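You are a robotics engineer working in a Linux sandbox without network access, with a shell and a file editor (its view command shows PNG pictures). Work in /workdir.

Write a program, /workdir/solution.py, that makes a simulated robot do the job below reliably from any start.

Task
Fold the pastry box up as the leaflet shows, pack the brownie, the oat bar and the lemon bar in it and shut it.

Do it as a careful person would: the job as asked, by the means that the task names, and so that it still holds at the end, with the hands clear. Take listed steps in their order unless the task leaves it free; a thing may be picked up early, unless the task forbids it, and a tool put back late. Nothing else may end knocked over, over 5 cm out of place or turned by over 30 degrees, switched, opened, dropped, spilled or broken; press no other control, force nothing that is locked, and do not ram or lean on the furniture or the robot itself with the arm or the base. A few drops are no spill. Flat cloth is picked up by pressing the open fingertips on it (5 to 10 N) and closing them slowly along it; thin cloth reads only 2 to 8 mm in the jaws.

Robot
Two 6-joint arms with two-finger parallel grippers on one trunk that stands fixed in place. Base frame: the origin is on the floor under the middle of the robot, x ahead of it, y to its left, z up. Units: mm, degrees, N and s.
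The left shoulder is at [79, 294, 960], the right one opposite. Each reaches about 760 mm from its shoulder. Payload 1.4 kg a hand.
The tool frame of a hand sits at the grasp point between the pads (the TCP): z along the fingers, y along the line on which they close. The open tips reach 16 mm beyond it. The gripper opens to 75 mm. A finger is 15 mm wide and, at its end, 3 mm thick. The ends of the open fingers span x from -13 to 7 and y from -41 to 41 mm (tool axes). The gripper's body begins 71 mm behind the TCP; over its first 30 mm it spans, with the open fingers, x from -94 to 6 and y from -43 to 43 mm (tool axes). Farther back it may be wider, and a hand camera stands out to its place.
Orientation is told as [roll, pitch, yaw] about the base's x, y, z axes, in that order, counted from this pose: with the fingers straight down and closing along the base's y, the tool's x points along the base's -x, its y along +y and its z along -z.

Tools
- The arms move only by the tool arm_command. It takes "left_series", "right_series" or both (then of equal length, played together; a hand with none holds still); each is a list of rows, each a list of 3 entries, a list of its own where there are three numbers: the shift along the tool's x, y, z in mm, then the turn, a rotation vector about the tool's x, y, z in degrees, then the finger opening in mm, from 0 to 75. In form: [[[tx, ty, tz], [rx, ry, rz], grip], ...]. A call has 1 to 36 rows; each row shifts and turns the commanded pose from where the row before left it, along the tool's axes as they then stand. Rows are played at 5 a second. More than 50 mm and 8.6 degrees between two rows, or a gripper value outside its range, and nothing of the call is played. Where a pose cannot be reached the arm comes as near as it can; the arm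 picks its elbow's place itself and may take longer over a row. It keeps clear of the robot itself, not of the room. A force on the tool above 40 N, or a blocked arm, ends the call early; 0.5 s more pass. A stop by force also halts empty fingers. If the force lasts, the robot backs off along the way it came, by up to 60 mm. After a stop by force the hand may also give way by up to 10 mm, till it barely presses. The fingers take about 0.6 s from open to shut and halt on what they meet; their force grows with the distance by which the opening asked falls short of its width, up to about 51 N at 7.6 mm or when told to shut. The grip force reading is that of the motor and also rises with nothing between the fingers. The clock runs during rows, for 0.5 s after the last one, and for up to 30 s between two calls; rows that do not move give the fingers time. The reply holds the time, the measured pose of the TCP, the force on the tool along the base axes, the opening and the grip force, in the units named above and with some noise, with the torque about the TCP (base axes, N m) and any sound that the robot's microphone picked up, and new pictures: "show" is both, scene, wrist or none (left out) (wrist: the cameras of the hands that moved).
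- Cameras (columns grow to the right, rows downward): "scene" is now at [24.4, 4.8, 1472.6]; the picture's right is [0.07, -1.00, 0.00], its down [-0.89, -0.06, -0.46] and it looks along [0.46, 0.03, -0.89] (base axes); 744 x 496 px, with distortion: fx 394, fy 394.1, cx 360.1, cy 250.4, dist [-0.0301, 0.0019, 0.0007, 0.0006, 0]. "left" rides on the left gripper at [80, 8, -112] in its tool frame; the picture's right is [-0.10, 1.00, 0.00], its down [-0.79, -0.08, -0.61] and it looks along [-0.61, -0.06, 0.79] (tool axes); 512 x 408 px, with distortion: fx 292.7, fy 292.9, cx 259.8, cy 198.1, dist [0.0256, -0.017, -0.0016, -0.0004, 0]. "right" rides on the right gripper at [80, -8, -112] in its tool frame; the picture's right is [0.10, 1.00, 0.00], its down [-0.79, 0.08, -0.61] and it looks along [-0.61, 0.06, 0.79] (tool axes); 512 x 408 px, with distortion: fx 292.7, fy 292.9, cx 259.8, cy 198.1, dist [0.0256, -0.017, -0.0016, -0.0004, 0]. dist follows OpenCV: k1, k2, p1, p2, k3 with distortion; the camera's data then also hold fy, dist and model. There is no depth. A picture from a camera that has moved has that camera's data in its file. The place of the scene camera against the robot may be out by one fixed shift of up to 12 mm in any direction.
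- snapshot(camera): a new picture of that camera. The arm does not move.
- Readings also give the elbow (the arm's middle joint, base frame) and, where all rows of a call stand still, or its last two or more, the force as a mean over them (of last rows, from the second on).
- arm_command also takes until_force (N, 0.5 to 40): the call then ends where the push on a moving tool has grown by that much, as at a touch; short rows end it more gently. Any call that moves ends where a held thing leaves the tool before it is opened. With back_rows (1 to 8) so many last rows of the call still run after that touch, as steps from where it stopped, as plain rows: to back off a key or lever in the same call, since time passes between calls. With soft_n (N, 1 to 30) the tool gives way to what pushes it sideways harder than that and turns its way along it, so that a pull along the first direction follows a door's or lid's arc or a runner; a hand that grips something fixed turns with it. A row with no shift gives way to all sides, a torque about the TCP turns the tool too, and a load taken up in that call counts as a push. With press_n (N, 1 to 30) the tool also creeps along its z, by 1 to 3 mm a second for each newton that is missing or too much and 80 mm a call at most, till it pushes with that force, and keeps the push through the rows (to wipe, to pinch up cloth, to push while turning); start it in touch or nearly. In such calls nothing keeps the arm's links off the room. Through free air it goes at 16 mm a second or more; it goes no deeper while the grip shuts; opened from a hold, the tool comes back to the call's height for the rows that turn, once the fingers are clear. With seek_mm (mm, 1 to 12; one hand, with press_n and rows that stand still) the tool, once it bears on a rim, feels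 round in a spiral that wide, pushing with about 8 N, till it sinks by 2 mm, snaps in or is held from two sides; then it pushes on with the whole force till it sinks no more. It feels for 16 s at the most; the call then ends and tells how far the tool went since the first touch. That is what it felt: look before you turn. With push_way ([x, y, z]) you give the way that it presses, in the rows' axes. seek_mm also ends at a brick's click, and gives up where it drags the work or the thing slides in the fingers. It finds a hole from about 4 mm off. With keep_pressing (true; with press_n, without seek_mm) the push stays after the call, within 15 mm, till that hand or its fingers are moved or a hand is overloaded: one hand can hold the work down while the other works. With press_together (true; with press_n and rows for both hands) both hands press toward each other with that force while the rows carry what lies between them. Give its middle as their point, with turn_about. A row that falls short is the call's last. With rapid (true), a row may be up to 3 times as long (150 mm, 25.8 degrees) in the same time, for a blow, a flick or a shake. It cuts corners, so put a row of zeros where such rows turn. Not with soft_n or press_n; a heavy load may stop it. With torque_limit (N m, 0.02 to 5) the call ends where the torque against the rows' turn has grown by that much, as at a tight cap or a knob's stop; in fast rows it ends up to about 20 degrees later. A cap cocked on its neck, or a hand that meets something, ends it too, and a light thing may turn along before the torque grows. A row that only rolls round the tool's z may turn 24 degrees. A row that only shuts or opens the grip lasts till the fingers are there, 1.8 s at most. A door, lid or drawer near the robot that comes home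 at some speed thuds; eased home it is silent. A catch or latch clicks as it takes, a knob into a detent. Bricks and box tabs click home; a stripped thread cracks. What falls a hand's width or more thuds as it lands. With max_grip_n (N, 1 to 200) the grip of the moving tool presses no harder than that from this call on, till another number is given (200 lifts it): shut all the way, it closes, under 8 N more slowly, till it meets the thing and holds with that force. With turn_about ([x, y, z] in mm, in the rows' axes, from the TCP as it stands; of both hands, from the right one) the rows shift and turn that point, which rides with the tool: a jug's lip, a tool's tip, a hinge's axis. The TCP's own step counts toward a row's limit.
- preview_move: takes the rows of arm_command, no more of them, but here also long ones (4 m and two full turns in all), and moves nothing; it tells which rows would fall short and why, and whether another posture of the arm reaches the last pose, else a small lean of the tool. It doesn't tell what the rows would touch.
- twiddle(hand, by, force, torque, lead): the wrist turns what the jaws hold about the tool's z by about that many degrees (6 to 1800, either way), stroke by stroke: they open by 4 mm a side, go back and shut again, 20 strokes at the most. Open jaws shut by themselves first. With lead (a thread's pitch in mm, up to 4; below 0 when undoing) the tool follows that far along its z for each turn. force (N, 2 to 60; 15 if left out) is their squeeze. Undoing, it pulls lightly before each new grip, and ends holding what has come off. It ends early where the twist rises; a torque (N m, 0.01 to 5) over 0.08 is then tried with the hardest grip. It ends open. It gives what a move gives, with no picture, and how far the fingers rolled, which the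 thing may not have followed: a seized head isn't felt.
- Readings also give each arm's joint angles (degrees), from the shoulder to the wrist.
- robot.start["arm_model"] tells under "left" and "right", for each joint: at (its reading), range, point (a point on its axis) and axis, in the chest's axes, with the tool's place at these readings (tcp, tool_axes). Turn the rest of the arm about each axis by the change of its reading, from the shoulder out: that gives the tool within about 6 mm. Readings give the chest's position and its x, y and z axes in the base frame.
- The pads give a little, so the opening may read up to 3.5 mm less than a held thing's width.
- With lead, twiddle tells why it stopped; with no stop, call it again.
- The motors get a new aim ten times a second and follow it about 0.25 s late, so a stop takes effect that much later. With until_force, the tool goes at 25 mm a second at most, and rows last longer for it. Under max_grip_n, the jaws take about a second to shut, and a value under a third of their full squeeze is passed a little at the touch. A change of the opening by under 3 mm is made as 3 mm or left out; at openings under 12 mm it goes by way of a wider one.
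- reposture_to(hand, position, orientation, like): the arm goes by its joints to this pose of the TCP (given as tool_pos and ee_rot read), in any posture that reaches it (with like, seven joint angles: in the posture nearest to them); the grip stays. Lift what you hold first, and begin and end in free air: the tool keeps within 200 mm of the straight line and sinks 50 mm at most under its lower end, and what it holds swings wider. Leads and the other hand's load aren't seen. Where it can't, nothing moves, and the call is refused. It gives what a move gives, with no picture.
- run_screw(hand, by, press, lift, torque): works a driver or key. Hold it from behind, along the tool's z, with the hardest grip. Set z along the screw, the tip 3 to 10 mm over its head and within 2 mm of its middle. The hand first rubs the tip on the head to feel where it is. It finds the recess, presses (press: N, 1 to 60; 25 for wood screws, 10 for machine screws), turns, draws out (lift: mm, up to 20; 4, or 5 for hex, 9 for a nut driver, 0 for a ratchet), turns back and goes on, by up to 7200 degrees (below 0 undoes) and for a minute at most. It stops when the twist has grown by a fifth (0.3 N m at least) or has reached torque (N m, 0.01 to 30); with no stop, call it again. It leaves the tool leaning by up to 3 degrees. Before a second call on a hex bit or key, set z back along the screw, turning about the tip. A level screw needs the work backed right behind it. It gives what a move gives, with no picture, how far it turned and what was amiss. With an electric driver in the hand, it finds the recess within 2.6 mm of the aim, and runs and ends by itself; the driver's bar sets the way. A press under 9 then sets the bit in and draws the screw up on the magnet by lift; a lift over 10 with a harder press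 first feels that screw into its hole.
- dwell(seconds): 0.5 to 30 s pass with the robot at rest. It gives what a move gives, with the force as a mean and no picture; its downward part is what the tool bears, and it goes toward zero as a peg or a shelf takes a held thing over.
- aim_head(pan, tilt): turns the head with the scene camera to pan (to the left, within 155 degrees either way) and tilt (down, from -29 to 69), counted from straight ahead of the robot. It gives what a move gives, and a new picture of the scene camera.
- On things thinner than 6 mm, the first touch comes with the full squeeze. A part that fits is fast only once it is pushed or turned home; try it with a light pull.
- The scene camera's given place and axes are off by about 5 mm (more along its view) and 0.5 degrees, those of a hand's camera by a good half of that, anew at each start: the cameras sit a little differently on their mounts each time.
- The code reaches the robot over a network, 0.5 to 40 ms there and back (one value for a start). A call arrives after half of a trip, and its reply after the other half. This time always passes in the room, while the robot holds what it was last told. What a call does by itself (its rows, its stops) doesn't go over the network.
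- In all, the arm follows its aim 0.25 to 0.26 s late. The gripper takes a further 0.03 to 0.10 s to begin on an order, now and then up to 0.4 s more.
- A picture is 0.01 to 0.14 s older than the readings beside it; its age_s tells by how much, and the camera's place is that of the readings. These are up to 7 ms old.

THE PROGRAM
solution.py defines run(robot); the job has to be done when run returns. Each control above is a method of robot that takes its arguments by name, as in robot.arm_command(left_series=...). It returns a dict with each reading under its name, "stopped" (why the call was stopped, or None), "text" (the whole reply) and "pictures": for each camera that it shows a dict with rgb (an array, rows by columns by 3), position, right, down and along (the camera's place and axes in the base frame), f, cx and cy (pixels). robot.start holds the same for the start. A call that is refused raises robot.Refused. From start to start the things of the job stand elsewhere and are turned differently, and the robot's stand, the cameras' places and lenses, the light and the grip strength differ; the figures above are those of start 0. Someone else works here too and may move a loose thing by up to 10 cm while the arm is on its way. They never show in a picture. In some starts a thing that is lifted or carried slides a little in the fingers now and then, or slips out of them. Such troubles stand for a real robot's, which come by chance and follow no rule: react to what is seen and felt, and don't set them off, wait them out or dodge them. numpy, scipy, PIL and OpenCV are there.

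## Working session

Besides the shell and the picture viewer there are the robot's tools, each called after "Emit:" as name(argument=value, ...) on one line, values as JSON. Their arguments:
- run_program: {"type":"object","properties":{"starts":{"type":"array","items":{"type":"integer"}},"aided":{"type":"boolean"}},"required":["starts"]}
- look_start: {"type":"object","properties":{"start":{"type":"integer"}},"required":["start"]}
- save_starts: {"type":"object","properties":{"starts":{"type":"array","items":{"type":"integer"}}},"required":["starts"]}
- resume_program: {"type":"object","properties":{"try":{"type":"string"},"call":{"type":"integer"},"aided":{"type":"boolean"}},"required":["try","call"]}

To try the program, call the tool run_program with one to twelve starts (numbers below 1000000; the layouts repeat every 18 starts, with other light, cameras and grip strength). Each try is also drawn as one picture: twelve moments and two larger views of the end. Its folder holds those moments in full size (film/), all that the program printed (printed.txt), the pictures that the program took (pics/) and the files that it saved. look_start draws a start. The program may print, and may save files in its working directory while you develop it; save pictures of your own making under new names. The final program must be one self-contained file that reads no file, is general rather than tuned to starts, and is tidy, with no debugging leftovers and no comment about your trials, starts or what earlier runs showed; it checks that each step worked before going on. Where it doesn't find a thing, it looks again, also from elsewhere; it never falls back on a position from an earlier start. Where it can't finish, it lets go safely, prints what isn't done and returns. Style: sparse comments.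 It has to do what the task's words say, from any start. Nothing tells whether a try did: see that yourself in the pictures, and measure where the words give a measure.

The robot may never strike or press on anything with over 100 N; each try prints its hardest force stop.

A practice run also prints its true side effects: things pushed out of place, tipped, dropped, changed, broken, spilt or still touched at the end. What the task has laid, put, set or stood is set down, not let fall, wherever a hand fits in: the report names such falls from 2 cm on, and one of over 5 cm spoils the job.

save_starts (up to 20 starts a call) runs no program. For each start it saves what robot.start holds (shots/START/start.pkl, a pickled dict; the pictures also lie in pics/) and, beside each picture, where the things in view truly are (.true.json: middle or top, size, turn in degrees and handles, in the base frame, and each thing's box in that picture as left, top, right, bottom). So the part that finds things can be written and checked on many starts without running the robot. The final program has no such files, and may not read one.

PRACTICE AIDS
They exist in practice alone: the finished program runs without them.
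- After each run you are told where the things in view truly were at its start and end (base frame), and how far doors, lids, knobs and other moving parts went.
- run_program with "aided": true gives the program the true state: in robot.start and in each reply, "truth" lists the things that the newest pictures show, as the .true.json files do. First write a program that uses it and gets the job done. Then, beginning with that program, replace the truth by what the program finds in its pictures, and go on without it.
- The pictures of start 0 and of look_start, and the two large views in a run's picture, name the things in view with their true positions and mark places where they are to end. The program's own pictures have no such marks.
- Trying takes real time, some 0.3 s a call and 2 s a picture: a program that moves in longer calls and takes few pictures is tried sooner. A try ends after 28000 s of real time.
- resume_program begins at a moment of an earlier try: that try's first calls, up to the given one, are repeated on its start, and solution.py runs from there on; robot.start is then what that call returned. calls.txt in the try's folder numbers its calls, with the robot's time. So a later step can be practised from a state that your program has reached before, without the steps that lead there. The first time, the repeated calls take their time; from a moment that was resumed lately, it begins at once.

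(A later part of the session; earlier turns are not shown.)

```bash
cd /workdir && cat old/w.py old/dev.py old/phys.py old/dry.py
```

```text
from dev import *
from phys import tbox,now
import re
GIVE=vec(0.3,0.19,0.24,3.0,3.3,4.0)
def leaning(side,T,force,point=TIP):
    q=joints_for(side,T)
    if q is None: return T
    p=apply(T,point)
    lever=np.array([apply(skeleton(side,q+d)[0],point)-p for d in np.eye(6)*0.01])/math.radians(0.01)/1000
    return skeleton(side,q+GIVE*(lever@force))[0]
def chest_gap(S):
    d=np.c_[np.maximum(S[:,0]-169,0),np.maximum(abs(S[:,1])-380,0),np.maximum(np.maximum(800-S[:,2],S[:,2]-860),0)]
    return float((np.linalg.norm(d,axis=1)-S[:,3]).min())
BASE={k:np.eye(4) for k in SIDE}
JOINT_LO[2]=30
def room(side,T): return slack(side,BASE[side]@T)
def margin(side,T,w=60):
    T=BASE[side]@T; s=slack(side,T)
    if s<0: return s-50
    return min(3*(s-2),chest_gap(arm_spheres(side,T,w)[:-2]))
def eased(side,T):
    p=apply(T,TIP); a=np.cross(unit((p-(60,300*SIDE[side],0))*(1,1,0)),Z)
    for t in range(0,45,2):
        U=about(p,a,t)@T
        if room(side,U)>3: return U
    return T
def play(self,paths,grips=None,**options):
    count=max(len(p) for p in paths.values()); rows={}
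    for side,path in paths.items():
        hand=self.hands[side]; grip=(grips or {}).get(side,hand.grip); grip=list(grip) if np.ndim(grip) else [grip]
        rows[side]=[(T,hand.as_read(T),float(np.clip(grip[min(i,len(grip)-1)],0,75))) for i,T in enumerate(path+path[-1:]*(count-len(path)))]
    worst=999
    for i in list(range(0,count,3))+[count-1]:
        S=[arm_spheres(s,rows[s][i][0] if s in paths else self.aim[s],self.hands[s].grip) for s in SIDE]
        if S[0] is not None and S[1] is not None: worst=min(worst,gap(*S))
    if worst<15: print('   GAP',round(worst))
    if worst<-3: raise Failed('arms collide')
    done=0
    while done<count:
        series={s+'_series':[] for s in paths}; source=[]; last={s:self.hands[s].command for s in paths}
        for i in range(done,count):
            parts=max(steps_between(last[s],rows[s][i][1],49,8.5) for s in paths)
            if len(source)+parts>36 and source: break
            for s in paths:
                d=blend(np.eye(4),inv(last[s])@rows[s][i][1],1); steps=[blend(np.eye(4),d,k/parts) for k in range(parts+1)]
                for a,b in zip(steps,steps[1:]):
                    e=inv(a)@b; series[s+'_series'].append([e[:3,3].tolist(),rotvec(e[:3,:3]).tolist(),rows[s][i][2]])
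                last[s]=rows[s][i][1]
            source+=[i]*parts
        self.reading=self.robot.arm_command(**series,**options); why=self.reading['stopped']; i=source[-1]
        if why:
            m=re.search(r'row (\d+)',why); i=source[min(int(m.group(1)),len(source))-1] if m else i
        for s in paths:
            self.aim[s],self.hands[s].command,self.hands[s].grip=rows[s][i]
            if why: self.hands[s].command,self.aim[s]=read_pose(self.reading,s),self.pose(s)
        for s in SIDE:
            if why and s not in paths:
                h=self.hands[s]; h.command=read_pose(self.reading,s); paths=dict(paths,**{s:[]}); rows[s]=[(self.aim[s],h.as_read(self.aim[s]),h.grip)]*(count+2)
        if why and 'left the tool' not in why:
            if 'until_force' in options: return False
            raise Failed(why)
        done=min(i+1,count-1) if why else i+1
    return True
Rig.play=play
def resync(rig,side):
    h=rig.hands[side]; d=inv(h.command)@read_pose(rig.reading,side)
    if np.linalg.norm(d[:3,3])>4 or np.linalg.norm(rotvec(d[:3,:3]))>1.5:
        print('   RESYNC',side,d[:3,3],rotvec(d[:3,:3]))
        rig.reading=rig.robot.reposture_to(hand=side,position=h.command[:3,3].tolist(),orientation=Rotation.from_matrix(h.command[:3,:3]@DOWN).as_euler('xyz',degrees=True).tolist(),like=rig.reading[side+'_joint angles'])
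def park_at(side): return tip_at((260,300*SIDE[side],980),attitude(0))
class Crease:
    def __init__(s,name,h,u,reach,span):
        s.name,s.h0,s.u,s.reach,s.span=name,vec(*h,1.5),vec(*u,0),reach,span; s.a=np.cross(s.u,Z); s.put(0,1)
    def put(s,along,flip):
        s.h=s.h0+along*s.a; s.flip=flip; s.R=attitude(math.degrees(math.atan2(s.u[1],s.u[0]))+90*flip); s.out=np.sign(s.R[:,1]@s.u); return s
    def at(s,angle,r,n=0): return s.h+rot(s.a,angle)@(r*s.u+n*Z)
    def jaws(s,inner,lean,w,skew=0):
        S=rot(s.a,lean); return tip_at(inner+S@s.u*w/2,S@s.R@rot(Y,skew))
    def inner(s,w): return TIP-s.out*Y*(w/2+1.5)
CR={c.name:c for c in [Crease('right side',(91.3,0),(1,0),55.3,60),Crease('left side',(-91.3,0),(-1,0),55.3,60),
    Crease('inner wall',(0,-158.5),(0,-1),53.5,20),Crease('right lid wing',(86.8,260),(1,0),47.4,35),Crease('left lid wing',(-86.8,260),(-1,0),47.4,35),
    Crease('lid flap',(0,334),(0,1),47.6,50)]}
class Job:
    log=False
    def __init__(s,rig):
        s.rig=rig; s.safe=95; s.busy=set()
        for k in SIDE: BASE[k]=inv(rig.hands[k].base)
    def see(s,tag=''):
        s.box=tbox(s.rig,tag); return s.box
    def ang(s,side,*names):
        s.rig.look(side); r=s.rig.robot
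        if any(n not in r.fresh for n in names): s.rig.look('scene')
        v=[round(r.truth[n]['now'],1) for n in names]; return v[0] if len(v)==1 else v
    def opening(s,side): return s.rig.reading[side+'_opening']
    def squeeze_force(s,side): return s.rig.reading[side+'_gripper_force']
    def force(s,side): return s.box[:3,:3].T@s.rig.reading[side+'_ft_force']
    def where(s,side): return inv(s.box)@s.rig.pose(side)
    def world(s,side,T,force=None,point=TIP):
        return s.box@T if force is None else leaning(side,s.box@T,s.box[:3,:3]@force,point)
    def go(s,side,poses,grip=None,force=None,point=TIP,**o):
        forces=force if np.ndim(force)==2 else [force]*len(poses)
        try: return s.rig.play({side:[s.world(side,T,f,point) for T,f in zip(poses,forces)]},None if grip is None else {side:grip},**o)
        finally:
            if s.log and OTHER[side] in s.busy: print('     H',s.rig.robot.n,s.force(OTHER[side]),apply(s.where(OTHER[side]),toe),'A',s.force(side),(s.where(side)-poses[-1])[:3,3])
    def rise(s,side,back=0):
        rig=s.rig
        if back: rig.play({side:[eased(side,T) for T in rig.line(side,rig.aim[side]@frame((0,0,-back)),step=15)]})
        up=TABLE+s.safe-apply(rig.aim[side],TIP)[2]
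        if up>0: rig.play({side:[eased(side,T) for T in rig.line(side,shifted(rig.aim[side],up*Z),step=20)]})
    def fly(s,side,T,grip=None):
        o=OTHER[side]
        if o not in s.busy and np.linalg.norm((s.rig.aim[o]-park_at(o))[:3,3])>20: s.park(o)
        rig=s.rig; T=s.box@T; up=max(TABLE+s.safe-apply(T,TIP)[2],0); s.rise(side)
        over=eased(side,shifted(T,up*Z)); rig.play({side:[eased(side,U) for U in rig.swing(side,over,TABLE+s.safe)]+[over]*2},None if grip is None else {side:grip}); resync(rig,side)
        rig.play({side:[eased(side,shifted(T,z*Z)) for z in list(np.arange(up,20,-15))[1:]+[z for z in (20,12,7,3) if z<up]]+[T]})
    def park(s,side):
        s.rise(side); s.rig.play({side:s.rig.swing(side,park_at(side),TABLE+s.safe)}); resync(s.rig,side)
    def choose(s,c,fold):
        best=[]
        for side in SIDE:
            for flip in (1,-1):
                for along in np.linspace(-c.span,c.span,5):
                    c.put(along,flip); w=c.reach+8
                    m0=min(margin(side,s.box@c.jaws(c.at(0,0),0,x),x) for x in (3,w))
                    if m0<0: continue
                    if fold:
                        for g in (0,-12,12,-24,24,-36,36):
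                            m=min([m0]+[margin(side,s.box@c.jaws(c.at(90+l,15),l,3,g),3) for l in (0,30,62)])
                            best.append((min(m,25)-abs(along)/20-abs(g)/4,side,along,flip,g,m))
                    else:
                        lean=max([0]+[l for l in (23,31,39,47,55,59) if min(margin(side,s.box@c.jaws(c.at(0,0),k,w-8)) for k in (l/2,l))>8])
                        best.append((min(m0,25)-abs(along)/20+lean,side,along,flip,lean,m0))
        _,side,along,flip,g,m=max(best); c.put(along,flip); print('  choose',c.name,side,along,flip,g,round(m))
        if m<0: raise Failed('no way')
        return side,g
    def angle(s,side,c):
        return round(sum(s.ang(side,'inner wall','wall top')),1) if c.name=='inner wall' else s.ang(side,c.name)
    def pinch(s,side,c,A0,top,G=14,P=22,at=1.0,rate=0.25,hold=4):
        w=c.reach*cosd(A0)-at
        def pose(th,w=w): return c.jaws(c.at(th,at,1.5),th-math.degrees(2.7/w),w)
        s.fly(side,shifted(pose(0,w+7),3*Z),w+7)
        print('  pinch',c.name,'err',(s.where(side)-shifted(pose(0,w+7),3*Z))[:3,3],end=' ')
        s.go(side,[shifted(pose(0,w+7),1.5*Z)]+[pose(0,w+7)]*7,force=[-P*Z*min(1,k/5) for k in range(8)])
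        s.go(side,[pose(0,w+4)]+[pose(0)]*5,w-7,force=-P*Z,max_grip_n=G); th=0
        print('from %.1f w %.1f o %.1f g %.0f F'%(A0,w,s.opening(side),s.squeeze_force(side)),s.force(side),end=' ')
        while th<top and s.squeeze_force(side)>2.5:
            nx=min(top,th+(7 if th==0 else 4)); fs=np.arange(th,nx+0.01,1 if th==0 else rate)[1:]
            s.rig.play({side:[s.world(side,pose(f),-P*Z,TIP+(c.inner(w)-TIP)*min(1,f/3)) for f in fs]}); th=nx
            if th%8==7 or s.squeeze_force(side)<2.5: print('%d:%.1f/%.0f'%(th,s.opening(side),s.squeeze_force(side)),end=' ')
        if s.squeeze_force(side)>2.5:
            s.rig.robot.dwell(seconds=hold); print('top',s.angle(side,c),s.force(side),end=' ')
            back=np.arange(th,th*0.45,-3); s.go(side,[pose(f) for f in back],force=-P*Z,point=c.inner(w)); th=back[-1]
        s.go(side,[pose(th),shifted(pose(th),3*Z)]); s.rig.set_grip(side,w+10); s.rise(side,35)
        A=s.angle(side,c); print('set',A); return A
    def lift(s,c,want=27,A=0):
        for k in range(6):
            s.see(); side,lean=s.choose(c,False)
            A=s.pinch(side,c,A,min(lean,67-round(A)),rate=0.25 if A<10 else 0.5)
            if A>=want: return A
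        raise Failed('lift')
    def squeeze(s,side,c,A0,P=12):
        w=min(71,c.reach*cosd(A0)+9); base=c.at(0,-1.5,1.5)
        s.fly(side,shifted(c.jaws(base,0,w),3*Z),w+3)
        s.go(side,[c.jaws(base,0,w)]*4,force=[-P*Z*k/3 for k in range(4)],point=c.inner(w))
        ws=list(np.linspace(w,3,int(w/3.2)))
        s.rig.play({side:[s.world(side,c.jaws(base,0,x),-P*Z,c.inner(x)) for x in ws+[3,3]]},{side:ws},max_grip_n=30)
        print('  squeeze',c.name,s.ang(side,c.name),'o',s.opening(side),end=' ')
    def fold(s,c,A0,top=152,hold=8,rho=15):
        s.see(); side,g=s.choose(c,True); s.squeeze(side,c,A0)
        s.go(side,[c.jaws(c.at(90,r,3),0,6) for r in (3,8,rho)]+[c.jaws(c.at(90,rho,3),0,6,g*k/6) for k in range(7)],6)
        face=lambda th: c.jaws(c.at(th,rho,1.5),th-90,3,g)
        s.go(side,[face(90)]*4,0,max_grip_n=200)
        ths=np.linspace(90,top,16); s.go(side,[face(t) for t in ths],force=[-Z*(1+(t-90)/20) for t in ths]); s.rig.robot.dwell(seconds=hold)
        print('top',s.ang(side,c.name),'hand',math.degrees(math.acos(-s.where(side)[2,2])).__round__(1),end=' ')
        s.go(side,[face(t) for t in np.linspace(top,88,12)]); s.rig.set_grip(side,30); s.rise(side)
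        A=s.ang(side,c.name); print('set',A); return A
    def spot(s,side,p,pitch=0,dyaw=0):
        P=apply(s.box,vec(p[0],p[1],3)); return inv(s.box)@tip_at(P,attitude(heading(side,P)+dyaw,pitch),toe if pitch else TIP)
    def slide(s,target,spots,N=8):
        T={side:s.spot(side,p) for side,p in spots.items()}
        for side in T:
            s.fly(side,shifted(T[side],3*Z),0); s.busy.add(side); s.go(side,[T[side]]*4,force=[-N*Z*k/3 for k in range(4)])
        n=max(4,int(max(np.linalg.norm(((target-s.box)@T[k])[:3,3]) for k in T)/3)); paths={}
        for side in T:
            way=unit(((target-s.box)@T[side])[:3,3]); home=s.box@T[side]
            paths[side]=[leaning(side,frame((blend(s.box,target,k/n)@T[side])[:3,3],home[:3,:3]),-N*Z+0.5*N*way) for k in range(n+1)]
            paths[side]+=[frame((target@T[side])[:3,3]+z*Z,home[:3,:3]) for z in (0,5)]
        s.rig.play(paths)
        s.busy.clear()
        for side in T: s.park(side)

    # ---- two hands
    def holder(s,side,others,spots):
        best=None
        for p in spots:
            for pitch,dy in ((0,0),(0,50),(0,-50),(15,0),(30,0),(42,0)):
                T=s.spot(side,p,pitch,dy); W=s.box@T; m=margin(side,W,0)
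                if m<5: continue
                S=arm_spheres(side,BASE[side]@W,0); S[:,:3]=apply(inv(BASE[side]),S[:,:3])
                g=min(gap(S,o) for o in others); wall=gap(hand_spheres(T,0),s.walls)
                score=min(g-35,m,3*wall,20)-np.hypot(*p)/25-pitch/20
                if best is None or score>best[0]: best=score,T,(p,pitch,dy,round(g),round(m),round(wall))
        return best
    def press(s,side,T,N=20):
        s.fly(side,shifted(T,3*Z),0); s.go(side,[T]*7,force=[-N*Z*min(1,k/5) for k in range(7)],point=toe); s.held=T; s.busy.add(side)
        print('  press',side,s.force(side),end=' ')
    def unpress(s,side):
        s.go(side,[s.held,shifted(s.held,3*Z)]); s.busy.discard(side); s.park(side)
    def spheres(s,side,T,w):
        S=arm_spheres(side,BASE[side]@s.box@T,w); S[:,:3]=apply(inv(BASE[side]),S[:,:3]); return S
    def pair(s,variants,spots):
        found=[]
        for key,side,path,ws,cost in variants:
            pick=np.linspace(0,len(path)-1,5).astype(int)
            m=min(margin(side,s.box@path[i],ws[i]) for i in pick)
            if m>3: found.append((min(m,20)-cost,key,side,[s.spheres(side,path[i],ws[i]) for i in pick[::2]]))
        found.sort(key=lambda f:-f[0]); best=None
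        for side in SIDE:
            for score,key,_,S in [f for f in found if f[2]==side][:4]:
                h=s.holder(OTHER[side],S,spots)
                if h and (best is None or score+2*h[0]>best[0]): best=score+2*h[0],key,side,h
        print('  pair',best[1],best[2],round(best[0]),best[3][2]); return best[1],best[2],best[3][1]
    def ear_pose(s,sx,sy,flip,sig,al,r=34,depth=14,pitch=0):
        u=vec(sx*cosd(sig),0,sind(sig)); n=vec(-sx*sind(sig),0,cosd(sig)); d=sy*Y*cosd(al)+n*sind(al)
        x=flip*d; R=np.array([x,np.cross(-u,x),-u]).T@rot(Y,pitch)
        return tip_at(vec(sx*91.3,sy*93.5,1.5)+u*(53.3-depth)+d*r,R)
    def ear(s,sx,sy,top=142,lean=83):
        lr='right' if sx>0 else 'left'; name=lr+(' back ear' if sy>0 else ' front ear'); s.see()
        sig,a0=now(s.rig,lr+' side'),now(s.rig,name)
        als=np.linspace(a0,top,int((top-a0)/6)+2)
        def path(flip,pitch): return [s.ear_pose(sx,sy,flip,np.interp(a,(a0,a0+20),(sig,min(sig,lean))),a,pitch=pitch) for a in als]
        variants=[((flip,pitch),side,path(flip,pitch),[3]*len(als),abs(pitch)/4) for side in SIDE for flip in (1,-1) for pitch in (0,15,-15)]
        spots=[(x,y) for x in (-50,0,50) for y in (-125,-70,-20,30,80,125,180,240)]
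        key,side,H=s.pair(variants,spots); s.press(OTHER[side],H); P=path(*key)
        s.fly(side,P[0],30); s.go(side,[P[0]]*4,0,max_grip_n=200); print(name,s.ang(side,name,lr+' side'),'o',s.opening(side),end=' ')
        n=len(P)*6//10
        s.go(side,P[:n]); print(s.ang(side,name,lr+' side'),round(als[n-1]),'err',(s.where(side)-P[n-1])[:3,3],end=' ')
< truncated lines 238-311 >
...f __init__(s,robot,n=0): s.r=robot; s.n=n; s.start=robot.start; s.Refused=robot.Refused; s.truth={}
    def __getattr__(s,k):
        f=getattr(s.r,k)
        def g(**a):
            s.n+=1; r=f(**a)
            for t in r.get('truth') or []: s.truth[t['name'].replace('pastry box ','')]=t
            if r.get('truth'): s.fresh=[t['name'].replace('pastry box ','') for t in r['truth']]
            for l in r['text'].split('\n'):
                if l.split(':')[0] not in r and 'joints allow' not in l and l.strip(): print('  [%d] TEXT'%s.n,l[:300])
            for k2 in r:
                if not k2.startswith(('left','right','chest','head pan','time','text','pictures','truth','stopped','taken')) or (k2=='stopped' and r[k2]): print('  [%d]'%s.n,k2,r[k2])
            return r
        return g
def save(name,rig,*rest):
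    r=rig.robot; rig.robot=None; rd=rig.reading; rig.reading={k:v for k,v in rd.items() if k!='pictures'}
    rig.old=r.truth; pickle.dump((r.n,rig,rest),open(f'/workdir/ck/{name}.pkl','wb')); rig.robot=r; rig.reading=rd; print('CHECKPOINT',name,'call',r.n)
def load(name,robot):
    n,rig,rest=pickle.load(open(f'/workdir/ck/{name}.pkl','rb')); rig.robot=Counted(robot,n); rig.robot.truth.update(getattr(rig,'old',{})); return (rig,)+tuple(rest)
SHORT={'left side':'Ls','right side':'Rs','left front ear':'LFe','right front ear':'RFe','left back ear':'LBe','right back ear':'RBe','front wall':'FW','wall top':'WT','inner wall':'IW','back wall':'BW','lid':'lid','left lid wing':'Lw','right lid wing':'Rw','lid flap':'flap'}
def truth(rig,tag='',cam='scene'):
    v=rig.look(cam); r=rig.robot; b=r.truth.get('pastry box')
    print(f'[{r.n}] {tag}:','(%d %d %d y%d t%d)'%(*b['centre'],b['yaw'],b['tilt']) if 'pastry box' in r.fresh else '',' '.join(f"{SHORT[k]}={r.truth[k]['now']:.0f}" for k in SHORT if k in r.fresh and abs(r.truth[k]['now'])>0.5))
    return v
def status(rig,side,box,tag=''):
    print('   ',tag,side,'tip',apply(inv(box),rig.tip(side)),'aim',apply(inv(box),apply(rig.aim[side],TIP)),'F',box[:3,:3].T@rig.reading[side+'_ft_force'],'open',rig.reading[side+'_opening'])
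toe=vec(7,0,16)
def fly(rig,side,T,g=None,up=40):
    rig.play({side:rig.swing(side,shifted(T,up*Z),775+up)},{side:g} if g is not None else None); rig.play({side:[shifted(T,z*Z) for z in [u for u in range(up-15,25,-15)]+[25,15,10,7,4,2,0]]})
def away(rig,side,up=70):
    rig.move(side,shifted(rig.aim[side],up*Z),step=20); rig.play({side:rig.swing(side,park_pose(side),830)})
def heading(side,p): return math.degrees(math.atan2(p[1]-300*SIDE[side],p[0]-60))
def about(p,axis,deg): return frame(p)@frame(R=rot(axis,deg))@frame(-np.asarray(p,float))
def both(rig,tag,side,box):
    T=inv(box)@rig.pose(side); o=rig.reading[side+'_opening']
    print('   ',tag,'tips',apply(T,(1.5,o/2,16)),apply(T,(1.5,-o/2,16)),'aimz',round(apply(inv(box)@rig.aim[side],TIP)[2]-apply(T,TIP)[2],1),'F',box[:3,:3].T@rig.reading[side+'_ft_force'],'open',o,'gf',rig.reading[side+'_gripper_force'])
def refind(rig,box,side,p,yaw=None,pitch=0,use=None):
    p=apply(box,p); T=tip_at(p,attitude(heading(side,p) if yaw is None else yaw,pitch))
    rig.play({side:rig.swing(side,T,p[2])+[T]}); b,c=locate_blank(rig.look(side),box,(20,10,5,3),use)
    d=inv(box)@b; print('   refind',d[:2,3],round(math.degrees(math.atan2(d[1,0],d[0,0])),1),c); return b
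def ang(rig,side,name):
    rig.look(side); return rig.robot.truth[name]['now']
def pinch_lift(rig,box,side,h,u,reach,yaw,angles,G=13,P=8,name=None,rate=2,pitch=0,pt=TIP,back=0):
    a=np.cross(u,Z)
    def pose(inner,outer,press=0):
        d=outer-inner; R=rot(a,math.degrees(math.atan2(d[2],d@u)))@attitude(yaw,pitch)
        return box@tip_at((inner+outer)/2-press*Z,R,pt)
    def edge(th): return h+rot(a,th)@(u*reach-Z*1.2)
    i0=h-u*(72-reach)+Z*1.5; o0=edge(0)+u*3
    fly(rig,side,pose(i0,o0,-2),75)
    rig.play({side:[pose(i0,o0,p) for p in list(range(0,P,2))+[P,P,P]]})
    i1=i0+3*u
    rig.play({side:[pose(i1,edge(0),P)]*6},{side:40},max_grip_n=max(G,16)); rig.play({side:[pose(i1,edge(0),P)]*2},{side:40},max_grip_n=G); both(rig,'G%d P%d'%(G,P),side,box)
    last=0; out=[]
    for th in angles:
        rig.play({side:[pose(i1,edge(t),P) for t in np.linspace(last,th,1+math.ceil(abs(th-last)/rate))[1:]]})
        out.append('%g:%.1f(%.0f)'%(th,ang(rig,side,name),rig.reading[side+'_gripper_force'])); last=th
        if rig.reading[side+'_gripper_force']<1: break
    if back and rig.reading[side+'_gripper_force']>=1:
        rig.play({side:[pose(i1,edge(t),P) for t in np.arange(last,back,-1.0)]})
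    rig.set_grip(side,75); rig.move(side,rig.aim[side]@frame((0,0,-30)),step=10); rig.move(side,shifted(rig.aim[side],40*Z),step=20)
    print(' '.join(out),'end',ang(rig,side,name))
def hold(rig,box,side,p,pitch=25,press=6,dyaw=0):
    p=apply(box,vec(p[0],p[1],3)); T=tip_at(p,attitude(heading(side,p)+dyaw,pitch),toe)
    fly(rig,side,shifted(T,2*Z),0); rig.play({side:[shifted(T,-d*Z) for d in list(np.arange(0,press,2))+[press]*2]})
    print('   hold',side,rig.reading[side+'_ft_force'],apply(inv(box)@rig.pose(side),toe))
_play=Rig.play
def checked_play(self,paths,grips=None,**o):
    n=max(len(p) for p in paths.values()); worst=999
    for i in list(range(0,n,2))+[n-1]:
        S=[arm_spheres(s,paths[s][min(i,len(paths[s])-1)] if s in paths else self.aim[s],self.hands[s].grip) for s in SIDE]
        if S[0] is not None and S[1] is not None: worst=min(worst,gap(*S))
    if worst<10: print('   GAP',round(worst))
    if worst<-3: raise Failed('arms collide')
    return _play(self,paths,grips,**o)
Rig.play=checked_play
def best_hold(box,side,others,near,need=30):
    best=None
    for x in range(-75,76,15):
        for y in range(-80,81,20):
            p=apply(box,(x,y,3))
            for pitch in (15,30,45,60):
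                for dy,roll in ((0,0),(0,20),(0,-20)):
                    T=tip_at(p,attitude(heading(side,p)+dy,pitch,roll),toe)
                    if slack(side,T)<6: continue
                    g=min(gap(arm_spheres(side,T,0),S) for S in others)
                    c=np.hypot(x-near[0],y-near[1])+5*max(0,need-g)+0.2*abs(roll)+0.1*pitch
                    if best is None or c<best[0]: best=c,T,(x,y,pitch,roll,round(g))
    print('   best hold',best[2]); return best[1]
def press(rig,box,side,T,depth):
    fly(rig,side,shifted(T,2*Z),0); rig.play({side:[shifted(T,-d*Z) for d in list(np.arange(0,depth,2))+[depth]*2]})
    print('   hold',side,rig.reading[side+'_ft_force'],apply(inv(box)@rig.pose(side),toe))
def quiet(rig):
    rig.robot.aim_head(pan=150,tilt=-25)
class Crease:
    def __init__(s,name,h,u,reach): s.name,s.h,s.u,s.reach=name,vec(*h,1.5),vec(*u,0),reach; s.a=np.cross(s.u,Z)
def pinch(rig,box,side,c,top,yaw,pitch=0,G=14,P=12,rate=2,at=1.5,every=10,twist=0,A0=0):
    pt=toe
    w=c.reach*cosd(A0)-at; phi=-math.degrees(2.5/w)
    def pose(th,press):
        R=rot(c.a,th); S=rot(c.a,th+phi); p=np.interp(th,(3,13),(pitch,pitch+twist))
        return box@tip_at(c.h+R@(at*c.u+1.5*Z)+S@c.u*w/2-press*Z,S@attitude(yaw,p),pt)
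    fly(rig,side,pose(0,-2),w+9)
    rig.play({side:[pose(0,p) for p in list(range(0,P,2))+[P,P]]})
    rig.play({side:[pose(0,P)]*7},{side:w-15},max_grip_n=G); last=0
    print('  pinch',c.name,G,P,at,pitch,'Fz',rig.reading[side+'_ft_force'][2],end=': ')
    for th in list(range(0,top,every))+[top]:
        if th: rig.play({side:[pose(f,P) for f in np.arange(last+0.5,th+0.1,0.5) if f%rate==0 or (twist and 3<f<13)]})
        last=th; o=rig.reading[side+'_opening']; T=inv(box)@rig.pose(side); pi=min((apply(T,pt+k*Y*o/2)-c.h)@c.u for k in (1,-1))
        print('%d %.1f o%.1f in%.1f g%.0f'%(th,ang(rig,side,c.name),o,pi,rig.reading[side+'_gripper_force']),end=' | ')
        if rig.reading[side+'_gripper_force']<2: break
    else: rig.play({side:[pose(f,P) for f in np.arange(top,max(top-30,13 if twist else 4),-3)]})
    rig.set_grip(side,w+14); rig.move(side,rig.aim[side]@frame((0,0,-50)),step=15); rig.move(side,shifted(rig.aim[side],30*Z),step=20)
    A=ang(rig,side,c.name); print('set',A); return A
def squeeze(rig,box,side,c,A0,tops,yaw,pitch=0,low=6):
    pt=toe if pitch>0 else TIP
    def pose(w,phi):
        R=rot(c.a,phi); return box@tip_at(c.h+R@(c.u*(w/2-1.5)+low*Z),R@attitude(yaw,pitch),pt)
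    w=min(75,max(c.reach*cosd(A0),0)+20)
    fly(rig,side,shifted(pose(w-10,0),0*Z),w,up=70)
    for top,secs in tops:
        ws=np.linspace(w-10,3,10); rig.play({side:[pose(x,0) for x in ws]+[pose(3,0)]*3},{side:list(ws)+[0]},max_grip_n=200)
        print('  squeeze',c.name,ang(rig,side,c.name),'o',rig.reading[side+'_opening'],end=' ')
        rig.play({side:[pose(3,f) for f in np.linspace(0,top-90,1+int(abs(top-90)/4))]+[pose(3,top-90)]*2}); secs and rig.robot.dwell(seconds=secs); print('top',top,secs,ang(rig,side,c.name),end=' ')
        rig.play({side:[pose(3,f) for f in np.linspace(top-90,0,1+int(abs(top-90)/6))]})
        rig.play({side:[pose(x,0) for x in np.linspace(3,w-10,5)]+[pose(w-10,0)]},{side:list(np.linspace(3,w,5))})
        A=ang(rig,side,c.name); print('set',A)
    rig.move(side,shifted(rig.aim[side],70*Z),step=20)
    return A

def flat_marks(*up):
    use=np.ones(len(MARK_AT),bool)
    for s in up: use&=~((MARK_AT[:,0]*s>90)&(abs(MARK_AT[:,1])<156))
    return use
def preview(rig,side,poses):
    last=rig.hands[side].command; rows=[]
    for T in poses:
        C=rig.hands[side].as_read(T); d=inv(last)@C; rows.append([d[:3,3].tolist(),rotvec(d[:3,:3]).tolist(),rig.hands[side].grip]); last=C
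    return rig.robot.r.preview_move(**{side+'_series':rows})
from dev import *
OFF=None
LOCAL={'left side':(-91.3,0),'right side':(91.3,0),'front wall':(0,-96.7),'back wall':(0,96.7)}
def tbox(rig,tag='',cam='scene'):
    truth(rig,tag,cam); r=rig.robot
    P=[(LOCAL[k],r.truth[k]['pivot'][:2]) for k in LOCAL if k in r.fresh]
    if 'pastry box' in r.fresh: P.append(((0,0),r.truth['pastry box']['centre'][:2]))
    yaws=[]
    for k,off in (('left side',90),('right side',-90),('front wall',180),('back wall',0)):
        if k in r.fresh: a=r.truth[k]['axis']; yaws.append(wrap(math.degrees(math.atan2(a[1],a[0]))-off))
    yaw=np.mean(yaws); R=rot(Z,yaw)[:2,:2]
    c=np.mean([np.array(w)-R@l for l,w in P],0)
    B=frame((*c,TABLE),rot(Z,yaw))
    return B if not hasattr(rig,'off') else rig.off@B
def now(rig,name): return rig.robot.truth[name]['now']
class Hinge:
    def __init__(s,name,h,u,reach,yaw):
        s.name,s.h,s.u,s.reach,s.R=name,vec(*h,1.5),vec(*u,0),reach,attitude(yaw); s.a=np.cross(s.u,Z)
    def at(s,angle,r,n=0): return s.h+rot(s.a,angle)@(r*s.u+n*Z)
    def jaws(s,inner,lean,w,press=0):
        S=rot(s.a,lean); return tip_at(inner+S@s.u*w/2-press*Z,S@s.R)
def go(rig,box,side,poses,grip=None,**o): return rig.play({side:[box@T for T in poses]},None if grip is None else {side:grip},**o)
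def pinch(rig,box,side,c,A0,top,G=14,P=12,at=1.5,hold=5):
    w=c.reach*cosd(A0)-at; phi=-math.degrees(2.5/w)
    pose=lambda th,p: c.jaws(c.at(th,at,1.5),th+phi,w,p)
    fly(rig,side,box@pose(0,-2),w+9)
    go(rig,box,side,[pose(0,p) for p in list(range(0,P,2))+[P,P]])
    go(rig,box,side,[pose(0,P)]*7,w-15,max_grip_n=G); o=rig.reading[side+'_opening']
    go(rig,box,side,[pose(f,P) for f in np.r_[np.arange(1,min(top,18),1.0),np.arange(18,top+0.1,2.0)]]); rig.robot.dwell(seconds=hold)
    print('  pinch',c.name,'o',o,'top',ang(rig,side,c.name),'o',rig.reading[side+'_opening'],'g',rig.reading[side+'_gripper_force'],end=' ')
    if rig.reading[side+'_gripper_force']>2: go(rig,box,side,[pose(f,P) for f in np.arange(top,top*0.45,-3)])
    rig.set_grip(side,w+14); rig.move(side,rig.aim[side]@frame((0,0,-50)),step=15); rig.move(side,shifted(rig.aim[side],30*Z),step=20)
    A=ang(rig,side,c.name); print('set',A); return A
def fold(rig,box,side,c,A0,top,hold=8,P=6,lean=50):
    w=c.reach*cosd(A0)+8; base=c.at(0,-1.5,1.5); rho=c.reach-20
    fly(rig,side,box@c.jaws(base,0,w,-2),w+4,up=70)
    ws=list(np.linspace(w,3,int(w/3.2)))
    go(rig,box,side,[c.jaws(base,0,w,p) for p in range(0,P,2)]+[c.jaws(base,0,x,P) for x in ws+[3,3]],[w+4]*(P//2)+ws,max_grip_n=30)
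    print('  fold',c.name,ang(rig,side,c.name),'o',rig.reading[side+'_opening'],end=' ')
    go(rig,box,side,[c.jaws(c.at(90,r,3),0,6) for r in np.linspace(0,rho,7)],6)
    face=lambda th,p: c.jaws(c.at(th,rho,1.5),th-90,3,p)
    go(rig,box,side,[face(90,0)]*4,0,max_grip_n=200)
    go(rig,box,side,[face(th,min(4,(th-90)/4)) for th in np.linspace(90,min(top,90+lean),14)]); print('faces',ang(rig,side,c.name),end=' ')
    if top>90+lean:
        def push(th,p,w=12): return c.jaws(c.at(th,rho,-1.5)-rot(c.a,lean)@c.u*w,lean,w,p)
        go(rig,box,side,[push(th,6) for th in np.linspace(90+lean,top,8)],12)
        p=6
        for k in range(2):
            err=(inv(box)@rig.pose(side))[2,3]-push(top,0)[2,3]; print('push',ang(rig,side,c.name),'err %.1f'%err,end=' ')
            p+=err; go(rig,box,side,[push(top,p)]*2)
        rig.robot.dwell(seconds=hold); print('held',ang(rig,side,c.name),end=' ')
        go(rig,box,side,[push(th,p*(th-90-lean)/(top-90-lean)+2) for th in np.linspace(top,90+lean,5)])
    else: rig.robot.dwell(seconds=hold)
    go(rig,box,side,[c.jaws(c.at(th,rho,6),th-90,12) for th in np.linspace(min(top,90+lean),90,8)],12)
    rig.set_grip(side,40); rig.move(side,shifted(rig.aim[side],60*Z),step=20)
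    A=ang(rig,side,c.name); print('set',A); return A
def park(rig,side): rig.play({side:rig.swing(side,park_pose(side),870)})
# dry run of solution.py against a mock with perfect tracking; truth stays as in the checkpoint
import sys,pickle,runpy; sys.path.insert(0,'/workdir')
import dev; from dev import *
st=pickle.load(open('shots/15/start.pkl','rb'))
class Mock:
    Refused=KeyError; start=st
    def init(s,rig):
        s.rig=rig; s.T={k:rig.hands[k].command.copy() for k in SIDE}; s.o={k:rig.hands[k].grip for k in SIDE}; s.rows=0
    def rep(s):
        r={'stopped':None,'text':'','pictures':st['pictures']}
        for k in SIDE:
            T=s.T[k]; r.update({k+'_tool_pos':T[:3,3].tolist(),k+'_ee_rot':Rotation.from_matrix(T[:3,:3]@DOWN).as_euler('xyz',degrees=True).tolist(),k+'_opening':s.o[k],k+'_gripper_force':10,k+'_ft_force':[0,0,0],k+'_joint angles':[0]*7})
        return r
    def arm_command(s,**a):
        for k in SIDE:
            for t,w,g in a.get(k+'_series',[]): s.T[k]=s.T[k]@frame(t,from_rotvec(np.array(w))); s.o[k]=g
        return s.rep()
    def snapshot(s,camera):
        r=s.rep(); r['truth']=[t for t in s.rig.robot.truth.values() if 'name' in t]; return r
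    def __getattr__(s,k): return lambda **a: s.rep()
M=Mock(); _load=dev.load
def load(name,robot):
    out=_load(name,robot); M.init(out[0]); out[0].robot.fresh=list(SHORT); return out
dev.load=load; dev.save=lambda *a: print('(save)',a[0])
import w; w.truth=lambda *a: None; w.Job.see=lambda s,tag='': s.box
w.Job.ang=lambda s,side,*n: s.rig.robot.truth[n[0]]['now'] if len(n)==1 else [s.rig.robot.truth[k]['now'] for k in n]
runpy.run_path('solution.py')['run'](M)
```

```bash
cd /workdir && sed -n 236,305p old/w.py; head -8 old/dev.py; cat sv.py; cat solution.py; cat build.py
```

```text
        n=len(P)*6//10
        s.go(side,P[:n]); print(s.ang(side,name,lr+' side'),round(als[n-1]),'err',(s.where(side)-P[n-1])[:3,3],end=' ')
        s.go(side,P[n:]); s.rig.robot.dwell(seconds=8); print('top',s.ang(side,name,lr+' side'),'err',(s.where(side)-P[-1])[:3,3],'o',s.opening(side),s.force(side),end=' ')
        s.go(side,[p for p,a in zip(P,als) if a>80][::-1]); s.rig.set_grip(side,24); s.rise(side); print('set',s.ang(side,name,lr+' side'))
        s.park(side); s.unpress(OTHER[side])
    def chain(s,c,th,phi,r,n=0):
        d=lambda t: rot(c.a,t)@c.u
        return vec(c.h[0],-96.7,1.5)+55.3*d(th)+6.5*d((th+phi)/2)+r*d(phi)+n*d(phi+90)
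    def front_paths(s,c,tilt=-25,rho=(26,34,42)):
        lift=[c.jaws(s.chain(c,t,90,35,1.5),0,3) for t in np.arange(0,90.1,4.5)]
        key=np.array([(-190,78,0,45),(-100,88,0,45),(-80,86,-12,58),(-66,78,-25,58),(-60,66,-25,48),(-59,56,-20,42.5),(-59,42,-8,40),(-59,25,0,39.5),(-59,9,0,39.5)],float)
        rows=np.vstack([np.linspace(a,b,n,endpoint=False) for a,b,n in zip(key,key[1:],(11,5,5,4,4,5,5,4))]+[key[-1:]])
        return lift,[c.jaws(vec(c.h[0],y,z),l,w) for y,z,l,w in rows],list(rows[:,3])
    def front(s):
        c=CR['inner wall']; s.see(); variants=[]; N=('front wall','wall top','inner wall')
        for flip in (1,-1):
            for along in (0,):
                lift,sweep,ws=s.front_paths(c.put(along,flip))
                path=[c.jaws(c.at(0,0),0,50),lift[-1],sweep[0],sweep[25],sweep[-1]]
                variants+=[((along,flip),side,path,[50,3,60,50,10],abs(along)/10) for side in SIDE]
        key,side,H=s.pair(variants,[(x,y) for x in (-45,0,45) for y in (20,40,60)]); c.put(*key); s.press(OTHER[side],H)
        lift,sweep,ws=s.front_paths(c)
        s.squeeze(side,c,now(s.rig,'inner wall')); s.go(side,[c.jaws(c.at(0,-1.5,1.5),0,3)]*4,0,max_grip_n=200); print(s.ang(side,*N),s.opening(side))
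        s.go(side,[c.jaws(c.at(90,r,3),0,6) for r in (3,8,15,25,35)],6); s.go(side,[lift[0]]*4,0,max_grip_n=200)
        push=lambda ths,F=4: np.array([F*(Y*sind(t)+Z*cosd(t))*min(1,t/20) for t in ths])
        s.go(side,lift,force=push(np.arange(0,90.1,4.5),2.5)); print('90:',s.ang(side,*N),'err',(s.where(side)-lift[-1])[:3,3])
        deep=lambda th,lean,r=1.5: c.jaws(s.chain(c,th,th,-6.5)+rot(c.a,lean)@(r*Z+1.5*Y),lean,3)
        s.go(side,[deep(90,0,r) for r in (41,41,41,30,20,10,4,1.5,1.5)],7,force=2*Y); s.go(side,[deep(90,0)]*4,0,force=2*Y)
        print('deep',s.ang(side,*N),'err',(s.where(side)-deep(90,0))[:3,3],s.opening(side))
        down=[deep(t,(90-t)/5) for t in np.arange(90,4,-5)]
        s.go(side,down[:9],force=-2*Y); print('half',s.ang(side,*N),s.opening(side))
        s.go(side,down[9:],force=-4*Z); s.rig.robot.dwell(seconds=5); print('down',s.ang(side,*N),'err',(s.where(side)-down[-1])[:3,3],s.opening(side))
        up=[deep(t,17) for t in np.arange(5,91,5)]
        s.go(side,up,force=push(np.arange(5,91,5),2.5)); s.rig.robot.dwell(seconds=4); print('up',s.ang(side,*N),'err',(s.where(side)-up[-1])[:3,3],s.opening(side))
        s.go(side,[deep(t,(t-50)*0.4) for t in np.arange(90,49,-5)]); s.rig.set_grip(side,50); s.safe=140; s.rise(side); print('set',s.ang(side,*N)); saveJ('fw2',s); print(side,key)
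        s.sweep(side,c)
    def sweep(s,side,c):
        N=('front wall','wall top','inner wall'); lift,sweep,ws=s.front_paths(c); s.safe=140
        s.fly(side,sweep[0],ws[0]); last=0
        fs=np.array([-Z*np.interp(i,(21,30,38,43),(0,6,8,3)) for i in range(len(sweep))])
        for n in (17,22,26,30,35,40,len(sweep)):
            s.go(side,sweep[last:n],ws[last:n],force=fs[last:n]); last=n
            print('  ',n,s.ang(side,*N),'err',(s.where(side)-sweep[n-1])[:3,3],'o',s.opening(side),round(ws[n-1],1),'g',s.squeeze_force(side),s.force(side))
        for w0,w1 in ((39.5,28),(28,18),(18,10),(10,3)):
            w=np.linspace(w0,w1,5); P=[c.jaws(vec(c.h[0],-98.4+max(x,9.5),9),0,max(x,9.5)) for x in w]; s.go(side,P,list(w))
            print('  ',w1,s.ang(side,*N),'err',(s.where(side)-P[-1])[:3,3],'o',s.opening(side),'g',s.squeeze_force(side),s.force(side))
        saveJ('closed2',s)
        s.rig.set_grip(side,24); print('  open',s.ang(side,*N)); s.safe=95; s.park(side); s.unpress(OTHER[side])
    walls=np.array([(x,y,z,2) for x in (-92,92) for y in range(-150,151,15) for z in (25,55)]+[(x,-205,32,2) for x in range(-85,86,17)]+[(x,y,55,2) for x in (-75,-60,-45,-33,33,45,60,75) for y in (-94,94)],float)
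def saveJ(name,J): save(name,J.rig,J.box,{k:v for k,v in J.__dict__.items() if k in ('busy','held','safe')})
def loadJ(name,robot):
    rig,box,*d=load(name,robot); J=Job(rig); J.box=box; J.__dict__.update(*d); return J
def tilted(t): return about(vec(0,-98.2,0),X,t)
def wall_grip(flip=1,along=0,z=25,g=0): return CR['inner wall'].put(0,flip).jaws(vec(along,-88.7,z),0,9.5,g)
def flap_grip(th,flip,along=0,g=0,rho=15):
    c=CR['lid flap'].put(along,flip); return c.jaws(c.at(th,rho,1.5),th-90,3,g)
def go2(J,paths,grips=None,forces={},**o):
    n=max(len(p) for p in paths.values())
    return J.rig.play({k:[J.world(k,T,forces[k][i] if k in forces else None) for i,T in enumerate(p)] for k,p in paths.items()},grips,**o)
def wing_grip(A,sx,al,r=32,depth=20,skew=0):
    name='far wing' if sx>0 else 'near wing'
    R=np.array([-sx*X,np.cross(-Y,-sx*X),-Y]).T@rot(Y,skew)
    return folded(dict(A,**{name:al}),name)@tip_at(vec(sx*(86.8+r),328.4-0.39*r-depth,1.5),R)
def pusher(b,l,lean,r=150,off=0,g=0,flip=-1):
    c=CR['lid flap'].put(0,flip); return c.jaws(apply(folded(dict(back=b,lid=l),'lid'),(0,151.9+r,-off)),-lean,0,g)
def keys(K,ns):
    K=np.array(K,float); return np.vstack([np.linspace(a,b,n,endpoint=False) for a,b,n in zip(K,K[1:],ns)]+[K[-1:]])
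def adopt(J,robot,n):
    J.rig.reading=robot.start; J.rig.robot.n=n
    for k,h in J.rig.hands.items(): h.command=read_pose(robot.start,k); J.rig.aim[k]=J.rig.pose(k)
import sys,pickle,os,time
sys.path.insert(0,'/workdir')
from core import *
np.set_printoptions(precision=1,suppress=True,linewidth=170)
class Counted:
    def __init__(s,robot,n=0): s.r=robot; s.n=n; s.start=robot.start; s.Refused=robot.Refused; s.truth={}
    def __getattr__(s,k):
        f=getattr(s.r,k)
from dev import *
import glob
def survey_of(s): return pickle.load(open(sorted(glob.glob(f'runs/*_start{s}/survey.pkl'))[-1],'rb'))
def ortho(views,cell=3.0,x=(1150,-150),y=(1050,-750),z=740):
    gy,gx=np.meshgrid(np.arange(y[0],y[1],-cell),np.arange(x[0],x[1],-cell)); P=np.stack([gx,gy,np.full_like(gx,z)],-1); out=np.zeros(gx.shape+(3,),np.uint8)
    for v in views[::-1]:
        uv=v.pixels(P); ok=v.inside(uv,1)&((P-v.T[:3,3])@v.T[:3,2]>100); out[ok]=sample(v.rgb,uv)[ok]
    return out[...,::-1].copy(),lambda p:(int((y[0]-p[1])/cell),int((x[0]-p[0])/cell))
if __name__=='__main__':
    ims=[]
    for s in map(int,sys.argv[1:]):
        d=survey_of(s); im,px=ortho([View(p) for p,t in d['views']]); im=np.clip(im*1.3,0,255).astype(np.uint8)
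        for k in range(-600,1100,200):
            for j in range(0,1100,200): cv2.circle(im,px((j,k)),1,(0,255,255),-1)
        cv2.circle(im,px((0,0)),4,(0,0,255),-1); ims.append(np.vstack([im,cv2.resize(d['views'][0][0]['rgb'][...,::-1],(600,400))]))
    cv2.imwrite('v/a.png',np.hstack(ims))
import sys; sys.path.insert(0,'/workdir')
from dev import *
def run(robot):
    rig=Rig(robot); out=dict(start={k:v for k,v in robot.start.items()})
    P={'left':tip_at((250,380,950),attitude(15)),'right':tip_at((200,-170,950),attitude(43))}
    rig.play({k:rig.swing(k,P[k],900)+[P[k]]*2 for k in SIDE},dict.fromkeys(SIDE,0)); out['reading']={k:v for k,v in rig.reading.items() if k!='pictures'}
    print([np.round((rig.pose(k)-P[k])[:3,3]) for k in SIDE],robot.start['head pan, tilt'])
    out['views']=[]
    for pan,tilt in ((0,58),(45,55),(-35,55)):
        r=robot.aim_head(pan=pan,tilt=tilt); out['views'].append((r['pictures']['scene'],r.get('truth')))
    pickle.dump(out,open('survey.pkl','wb'))
    robot.aim_head(pan=150,tilt=-25)
import glob,sys
src='\n\n'.join(open(f).read() for f in sorted(glob.glob('/workdir/src/*.py')))
open('/workdir/core.py','w').write(src)
```

```bash
cd /workdir && ls runs | tr '\n' ' '; echo; ls runs/062_start15 runs/072_start19; for r in 061 062 066 067; do echo "=== $r"; cat runs/${r}_start15/solution.py 2>/dev/null; done
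```

```text
002_start7 003_start7 004_start0 005_start15 006_start15 007_start15 008_start15 009_start15 010_start15 011_start15 012_start17 013_start17 013_start3 014_start17 015_start17 016_start17 017_start17 018_start17 019_start17 020_start17 021_start17 022_start17 023_start17 024_start17 025_start17 026_start17 027_start17 028_start17 029_start17 030_start17 031_start17 032_start17 033_start17 034_start17 035_start17 036_start17 037_start17 038_start15 039_start15 040_start15 041_start15 042_start15 043_start15 044_start15 045_start15 046_start15 047_start15 048_start15 049_start15 050_start15 051_start15 052_start15 053_start15 054_start15 055_start15 056_start15 057_start15 058_start15 059_start15 060_start15 061_start15 062_start15 063_start15 064_start15 065_start15 066_start15 067_start15 068_start15 069_start15 070_start15 071_start15 072_start19 072_start20 072_start24 
runs/062_start15:
calls.txt
film
film.png
pics
printed.txt
solution.py

runs/072_start19:
calls.txt
film
film.png
pics
printed.txt
solution.py
survey.pkl
=== 061
import sys; sys.path.insert(0,'/workdir')
from w import *
def run(robot):
    J=loadJ('tray',robot); c=CR['inner wall'].put(0,1); side='right'; N=('front wall','wall top','inner wall')
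    def rep(t): print(t,J.ang(side,*N,'left side'),'o',J.opening(side),'g',J.squeeze_force(side),J.force(side),apply(J.where(side),TIP),apply(J.where(side),PALM0))
    PALM0=vec(-94,0,-71)
    J.press('left',J.spot('left',(0,60),30,0),16); J.safe=120
    def P(yo,zo,yi,zi,g=0):
        w=math.hypot(yi-yo,zi-zo); return c.jaws(vec(-45,yi,zi),-math.degrees(math.atan2(zi-zo,yi-yo)),w,g),w
    K=[(-146,40,-85,82,0),(-122,40,-61,82,0),(-99,46,-39,88,0),(-98,46,-56,60,0),(-98,40,-57,49,0),(-98,32,-60,38,5),(-98,28,-66,30,14),(-98,27,-72,27,22)]
    J.fly(side,*P(*K[0]))
    R=[P(*k) for a,b in zip(K,K[1:]) for k in np.linspace(a,b,8)[1:]]
    J.go(side,[r[0] for r in R]+[R[-1][0]]*3,[r[1] for r in R],force=vec(0,1.5,-1.5)); rep('swept')
    for z in (24,21,18,15,12,9):
        J.go(side,[P(-98,z,-72,z,22)[0]]*3); rep(z)
        if J.force(side)[2]>12: break
    saveJ('palm',J)
=== 062
import sys; sys.path.insert(0,'/workdir')
from w import *
def run(robot):
    J=loadJ('palm',robot); c=CR['inner wall'].put(0,1); side='right'; N=('front wall','wall top','inner wall')
    def rep(t): print(t,J.ang(side,*N,'left side'),'o',J.opening(side),'g',J.squeeze_force(side),J.force(side),apply(J.where(side),TIP),apply(J.where(side),PALM0))
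    PALM0=vec(-94,0,-64)
    P=lambda w,z=24: c.jaws(vec(-45,-98.3+max(w,9.5),z),0,max(w,9.5),22)
    st=[8,26]
    def do(F,w,n=6,**o):
        ws=list(np.linspace(st[1],w,n))+[w]*3; fs=list(np.linspace(st[0],F,n))+[F]*3
        J.go(side,[P(x) for x in ws],ws,force=[-f*Z for f in fs],point=PALM0,**o); st[:]=F,w; rep((F,w))
    try:
        do(14,26); do(20,26); do(26,26); J.rig.robot.dwell(seconds=5); do(20,26); do(20,18); do(20,12); do(20,6); do(24,14); do(30,14); do(30,6); do(30,14); do(0,14); do(0,24)
    except Failed as e: print(e)
    J.safe=110; J.rise(side); rep('up'); J.park(side); J.unpress('left'); J.see(); saveJ('latched',J)
=== 066
import sys; sys.path.insert(0,'/workdir')
from w import *
def run(robot):
    J=loadJ('raised',robot); R,L='right','left'
    def rep(t):
        truth(J.rig,t); print('    ',[(k[0],J.opening(k),J.force(k),(J.rig.pose(k)-J.rig.aim[k])[:3,3]) for k in SIDE])
    W=wall_grip(); B=frame((420,-55,740),rot(Z,20)); J.rig.play({R:[blend(J.box,B,k/8)@W for k in range(9)]}); J.box=B; t=22
    J.go(R,[tilted(a)@W for a in np.linspace(0,t,10)]); rep('tilt')
    for sx,g in ((-1,12),(1,0)):
        A=dict(back=now(J.rig,'back wall'),lid=now(J.rig,'lid')); P=lambda a: tilted(t)@wing_grip(A,sx,a,depth=20,skew=g); T=P(0)
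        J.rig.play({L:J.rig.swing(L,J.box@T@frame((0,0,-60)),1020)},{L:50}); resync(J.rig,L); J.go(L,[T@frame((0,0,-d)) for d in (60,60,50,40,30,20,10,0,0)]); J.go(L,[T]*5,0,max_grip_n=200); rep('grip')
        for a0,a1 in ((0,60),(60,110),(110,150)):
            J.go(L,[P(a) for a in np.arange(a0,a1+1,5)]); rep(a1)
        J.rig.robot.dwell(seconds=8); J.go(L,[P(a) for a in np.arange(150,83,-6)]); T=P(84); J.go(L,[T]*3); J.rig.set_grip(L,30); J.go(L,[T@frame((0,0,-d)) for d in (15,30,45,60,80)]); rep('set')
    saveJ('airwings',J)
=== 067
import sys; sys.path.insert(0,'/workdir')
from w import *
def run(robot):
    J=loadJ('airwings',robot); R,L='right','left'
    def rep(t):
        truth(J.rig,t); print('    ',[(k[0],J.opening(k),J.force(k),(J.rig.pose(k)-J.rig.aim[k])[:3,3]) for k in SIDE])
    W=wall_grip(); G=lambda b,l,a: folded(dict(back=b,lid=l),'lid')@flap_grip(a,-1,-30,-12)
    T=tilted(22)@G(22,9,-3)
    J.rig.play({L:J.rig.swing(L,J.box@T@frame((0,0,-70)),1020)},{L:50}); resync(J.rig,L); J.go(L,[T@frame((0,0,-d)) for d in (70,55,40,30,20,10,0,0)]); J.go(L,[T]*5,0); rep('grip')
    B0,B1=J.box,frame((400,-50,740),rot(Z,6))
    path=keys([(22,22,9,-3,0),(0,0,0,60,1)],[24])
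    J.rig.play({R:[blend(B0,B1,u)@tilted(t)@W for t,b,l,a,u in path],L:[blend(B0,B1,u)@tilted(t)@G(b,l,a) for t,b,l,a,u in path]}); J.box=B1; rep('flat')
    ths=np.linspace(60,152,20); J.go(L,[G(0,0,a) for a in ths],force=[-Z*(1+max(a-90,0)/20) for a in ths]); J.rig.robot.dwell(seconds=8); rep('top')
    J.go(L,[G(0,0,a) for a in np.linspace(152,88,12)]); J.rig.set_grip(L,30); J.rise(L); rep('set'); saveJ('creased',J)
    J.rig.play({L:J.rig.swing(L,tip_at((300,420,900),attitude(0)),850)},{L:0})
    J.go(R,[tilted(a)@W for a in np.linspace(0,45,14)]); rep('tilt')
    Q=lambda t,b,l,lean,off=0,r=150: tilted(t)@pusher(b,l,lean+t,r,off,-12)
    T=Q(45,0,0,68,22)
    J.rig.play({L:J.rig.swing(L,J.box@T@frame((0,0,-70)),900)}); resync(J.rig,L); J.go(L,[T@frame((0,0,-d)) for d in (70,55,40,30,20,10,0,0)]); rep('under')
    path=keys([(45,0,0,68,22),(45,0,0,68,5),(0,45,20,65,0),(0,62,32,58,0)],[4,16,8])
    go2(J,{R:[tilted(k[0])@W for k in path],L:[Q(*k) for k in path]}); rep('94')
    J.go(R,[W]*2,16); J.go(R,[wall_grip(along=-45*u,z=25+12*u,g=-45*u) for u in np.linspace(0,1,10)]); J.go(R,[wall_grip(along=-45,z=37,g=-45)]*4,0); rep('regrip'); saveJ('up',J)
    last=(0,62,32,58,0)
    for k in ((0,75,45,50,0),(0,84,58,40,0),(0,86,68,30,0)):
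        J.go(L,[Q(*x) for x in keys([last,k],[10])]); rep(k); last=k
    saveJ('ajar',J)
    print([ (round(margin(R,J.box@wall_grip(along=-45,z=37,g=g),9)),apply(wall_grip(along=-45,z=37,g=g),(0,0,-100))) for g in (-45,45)])
```

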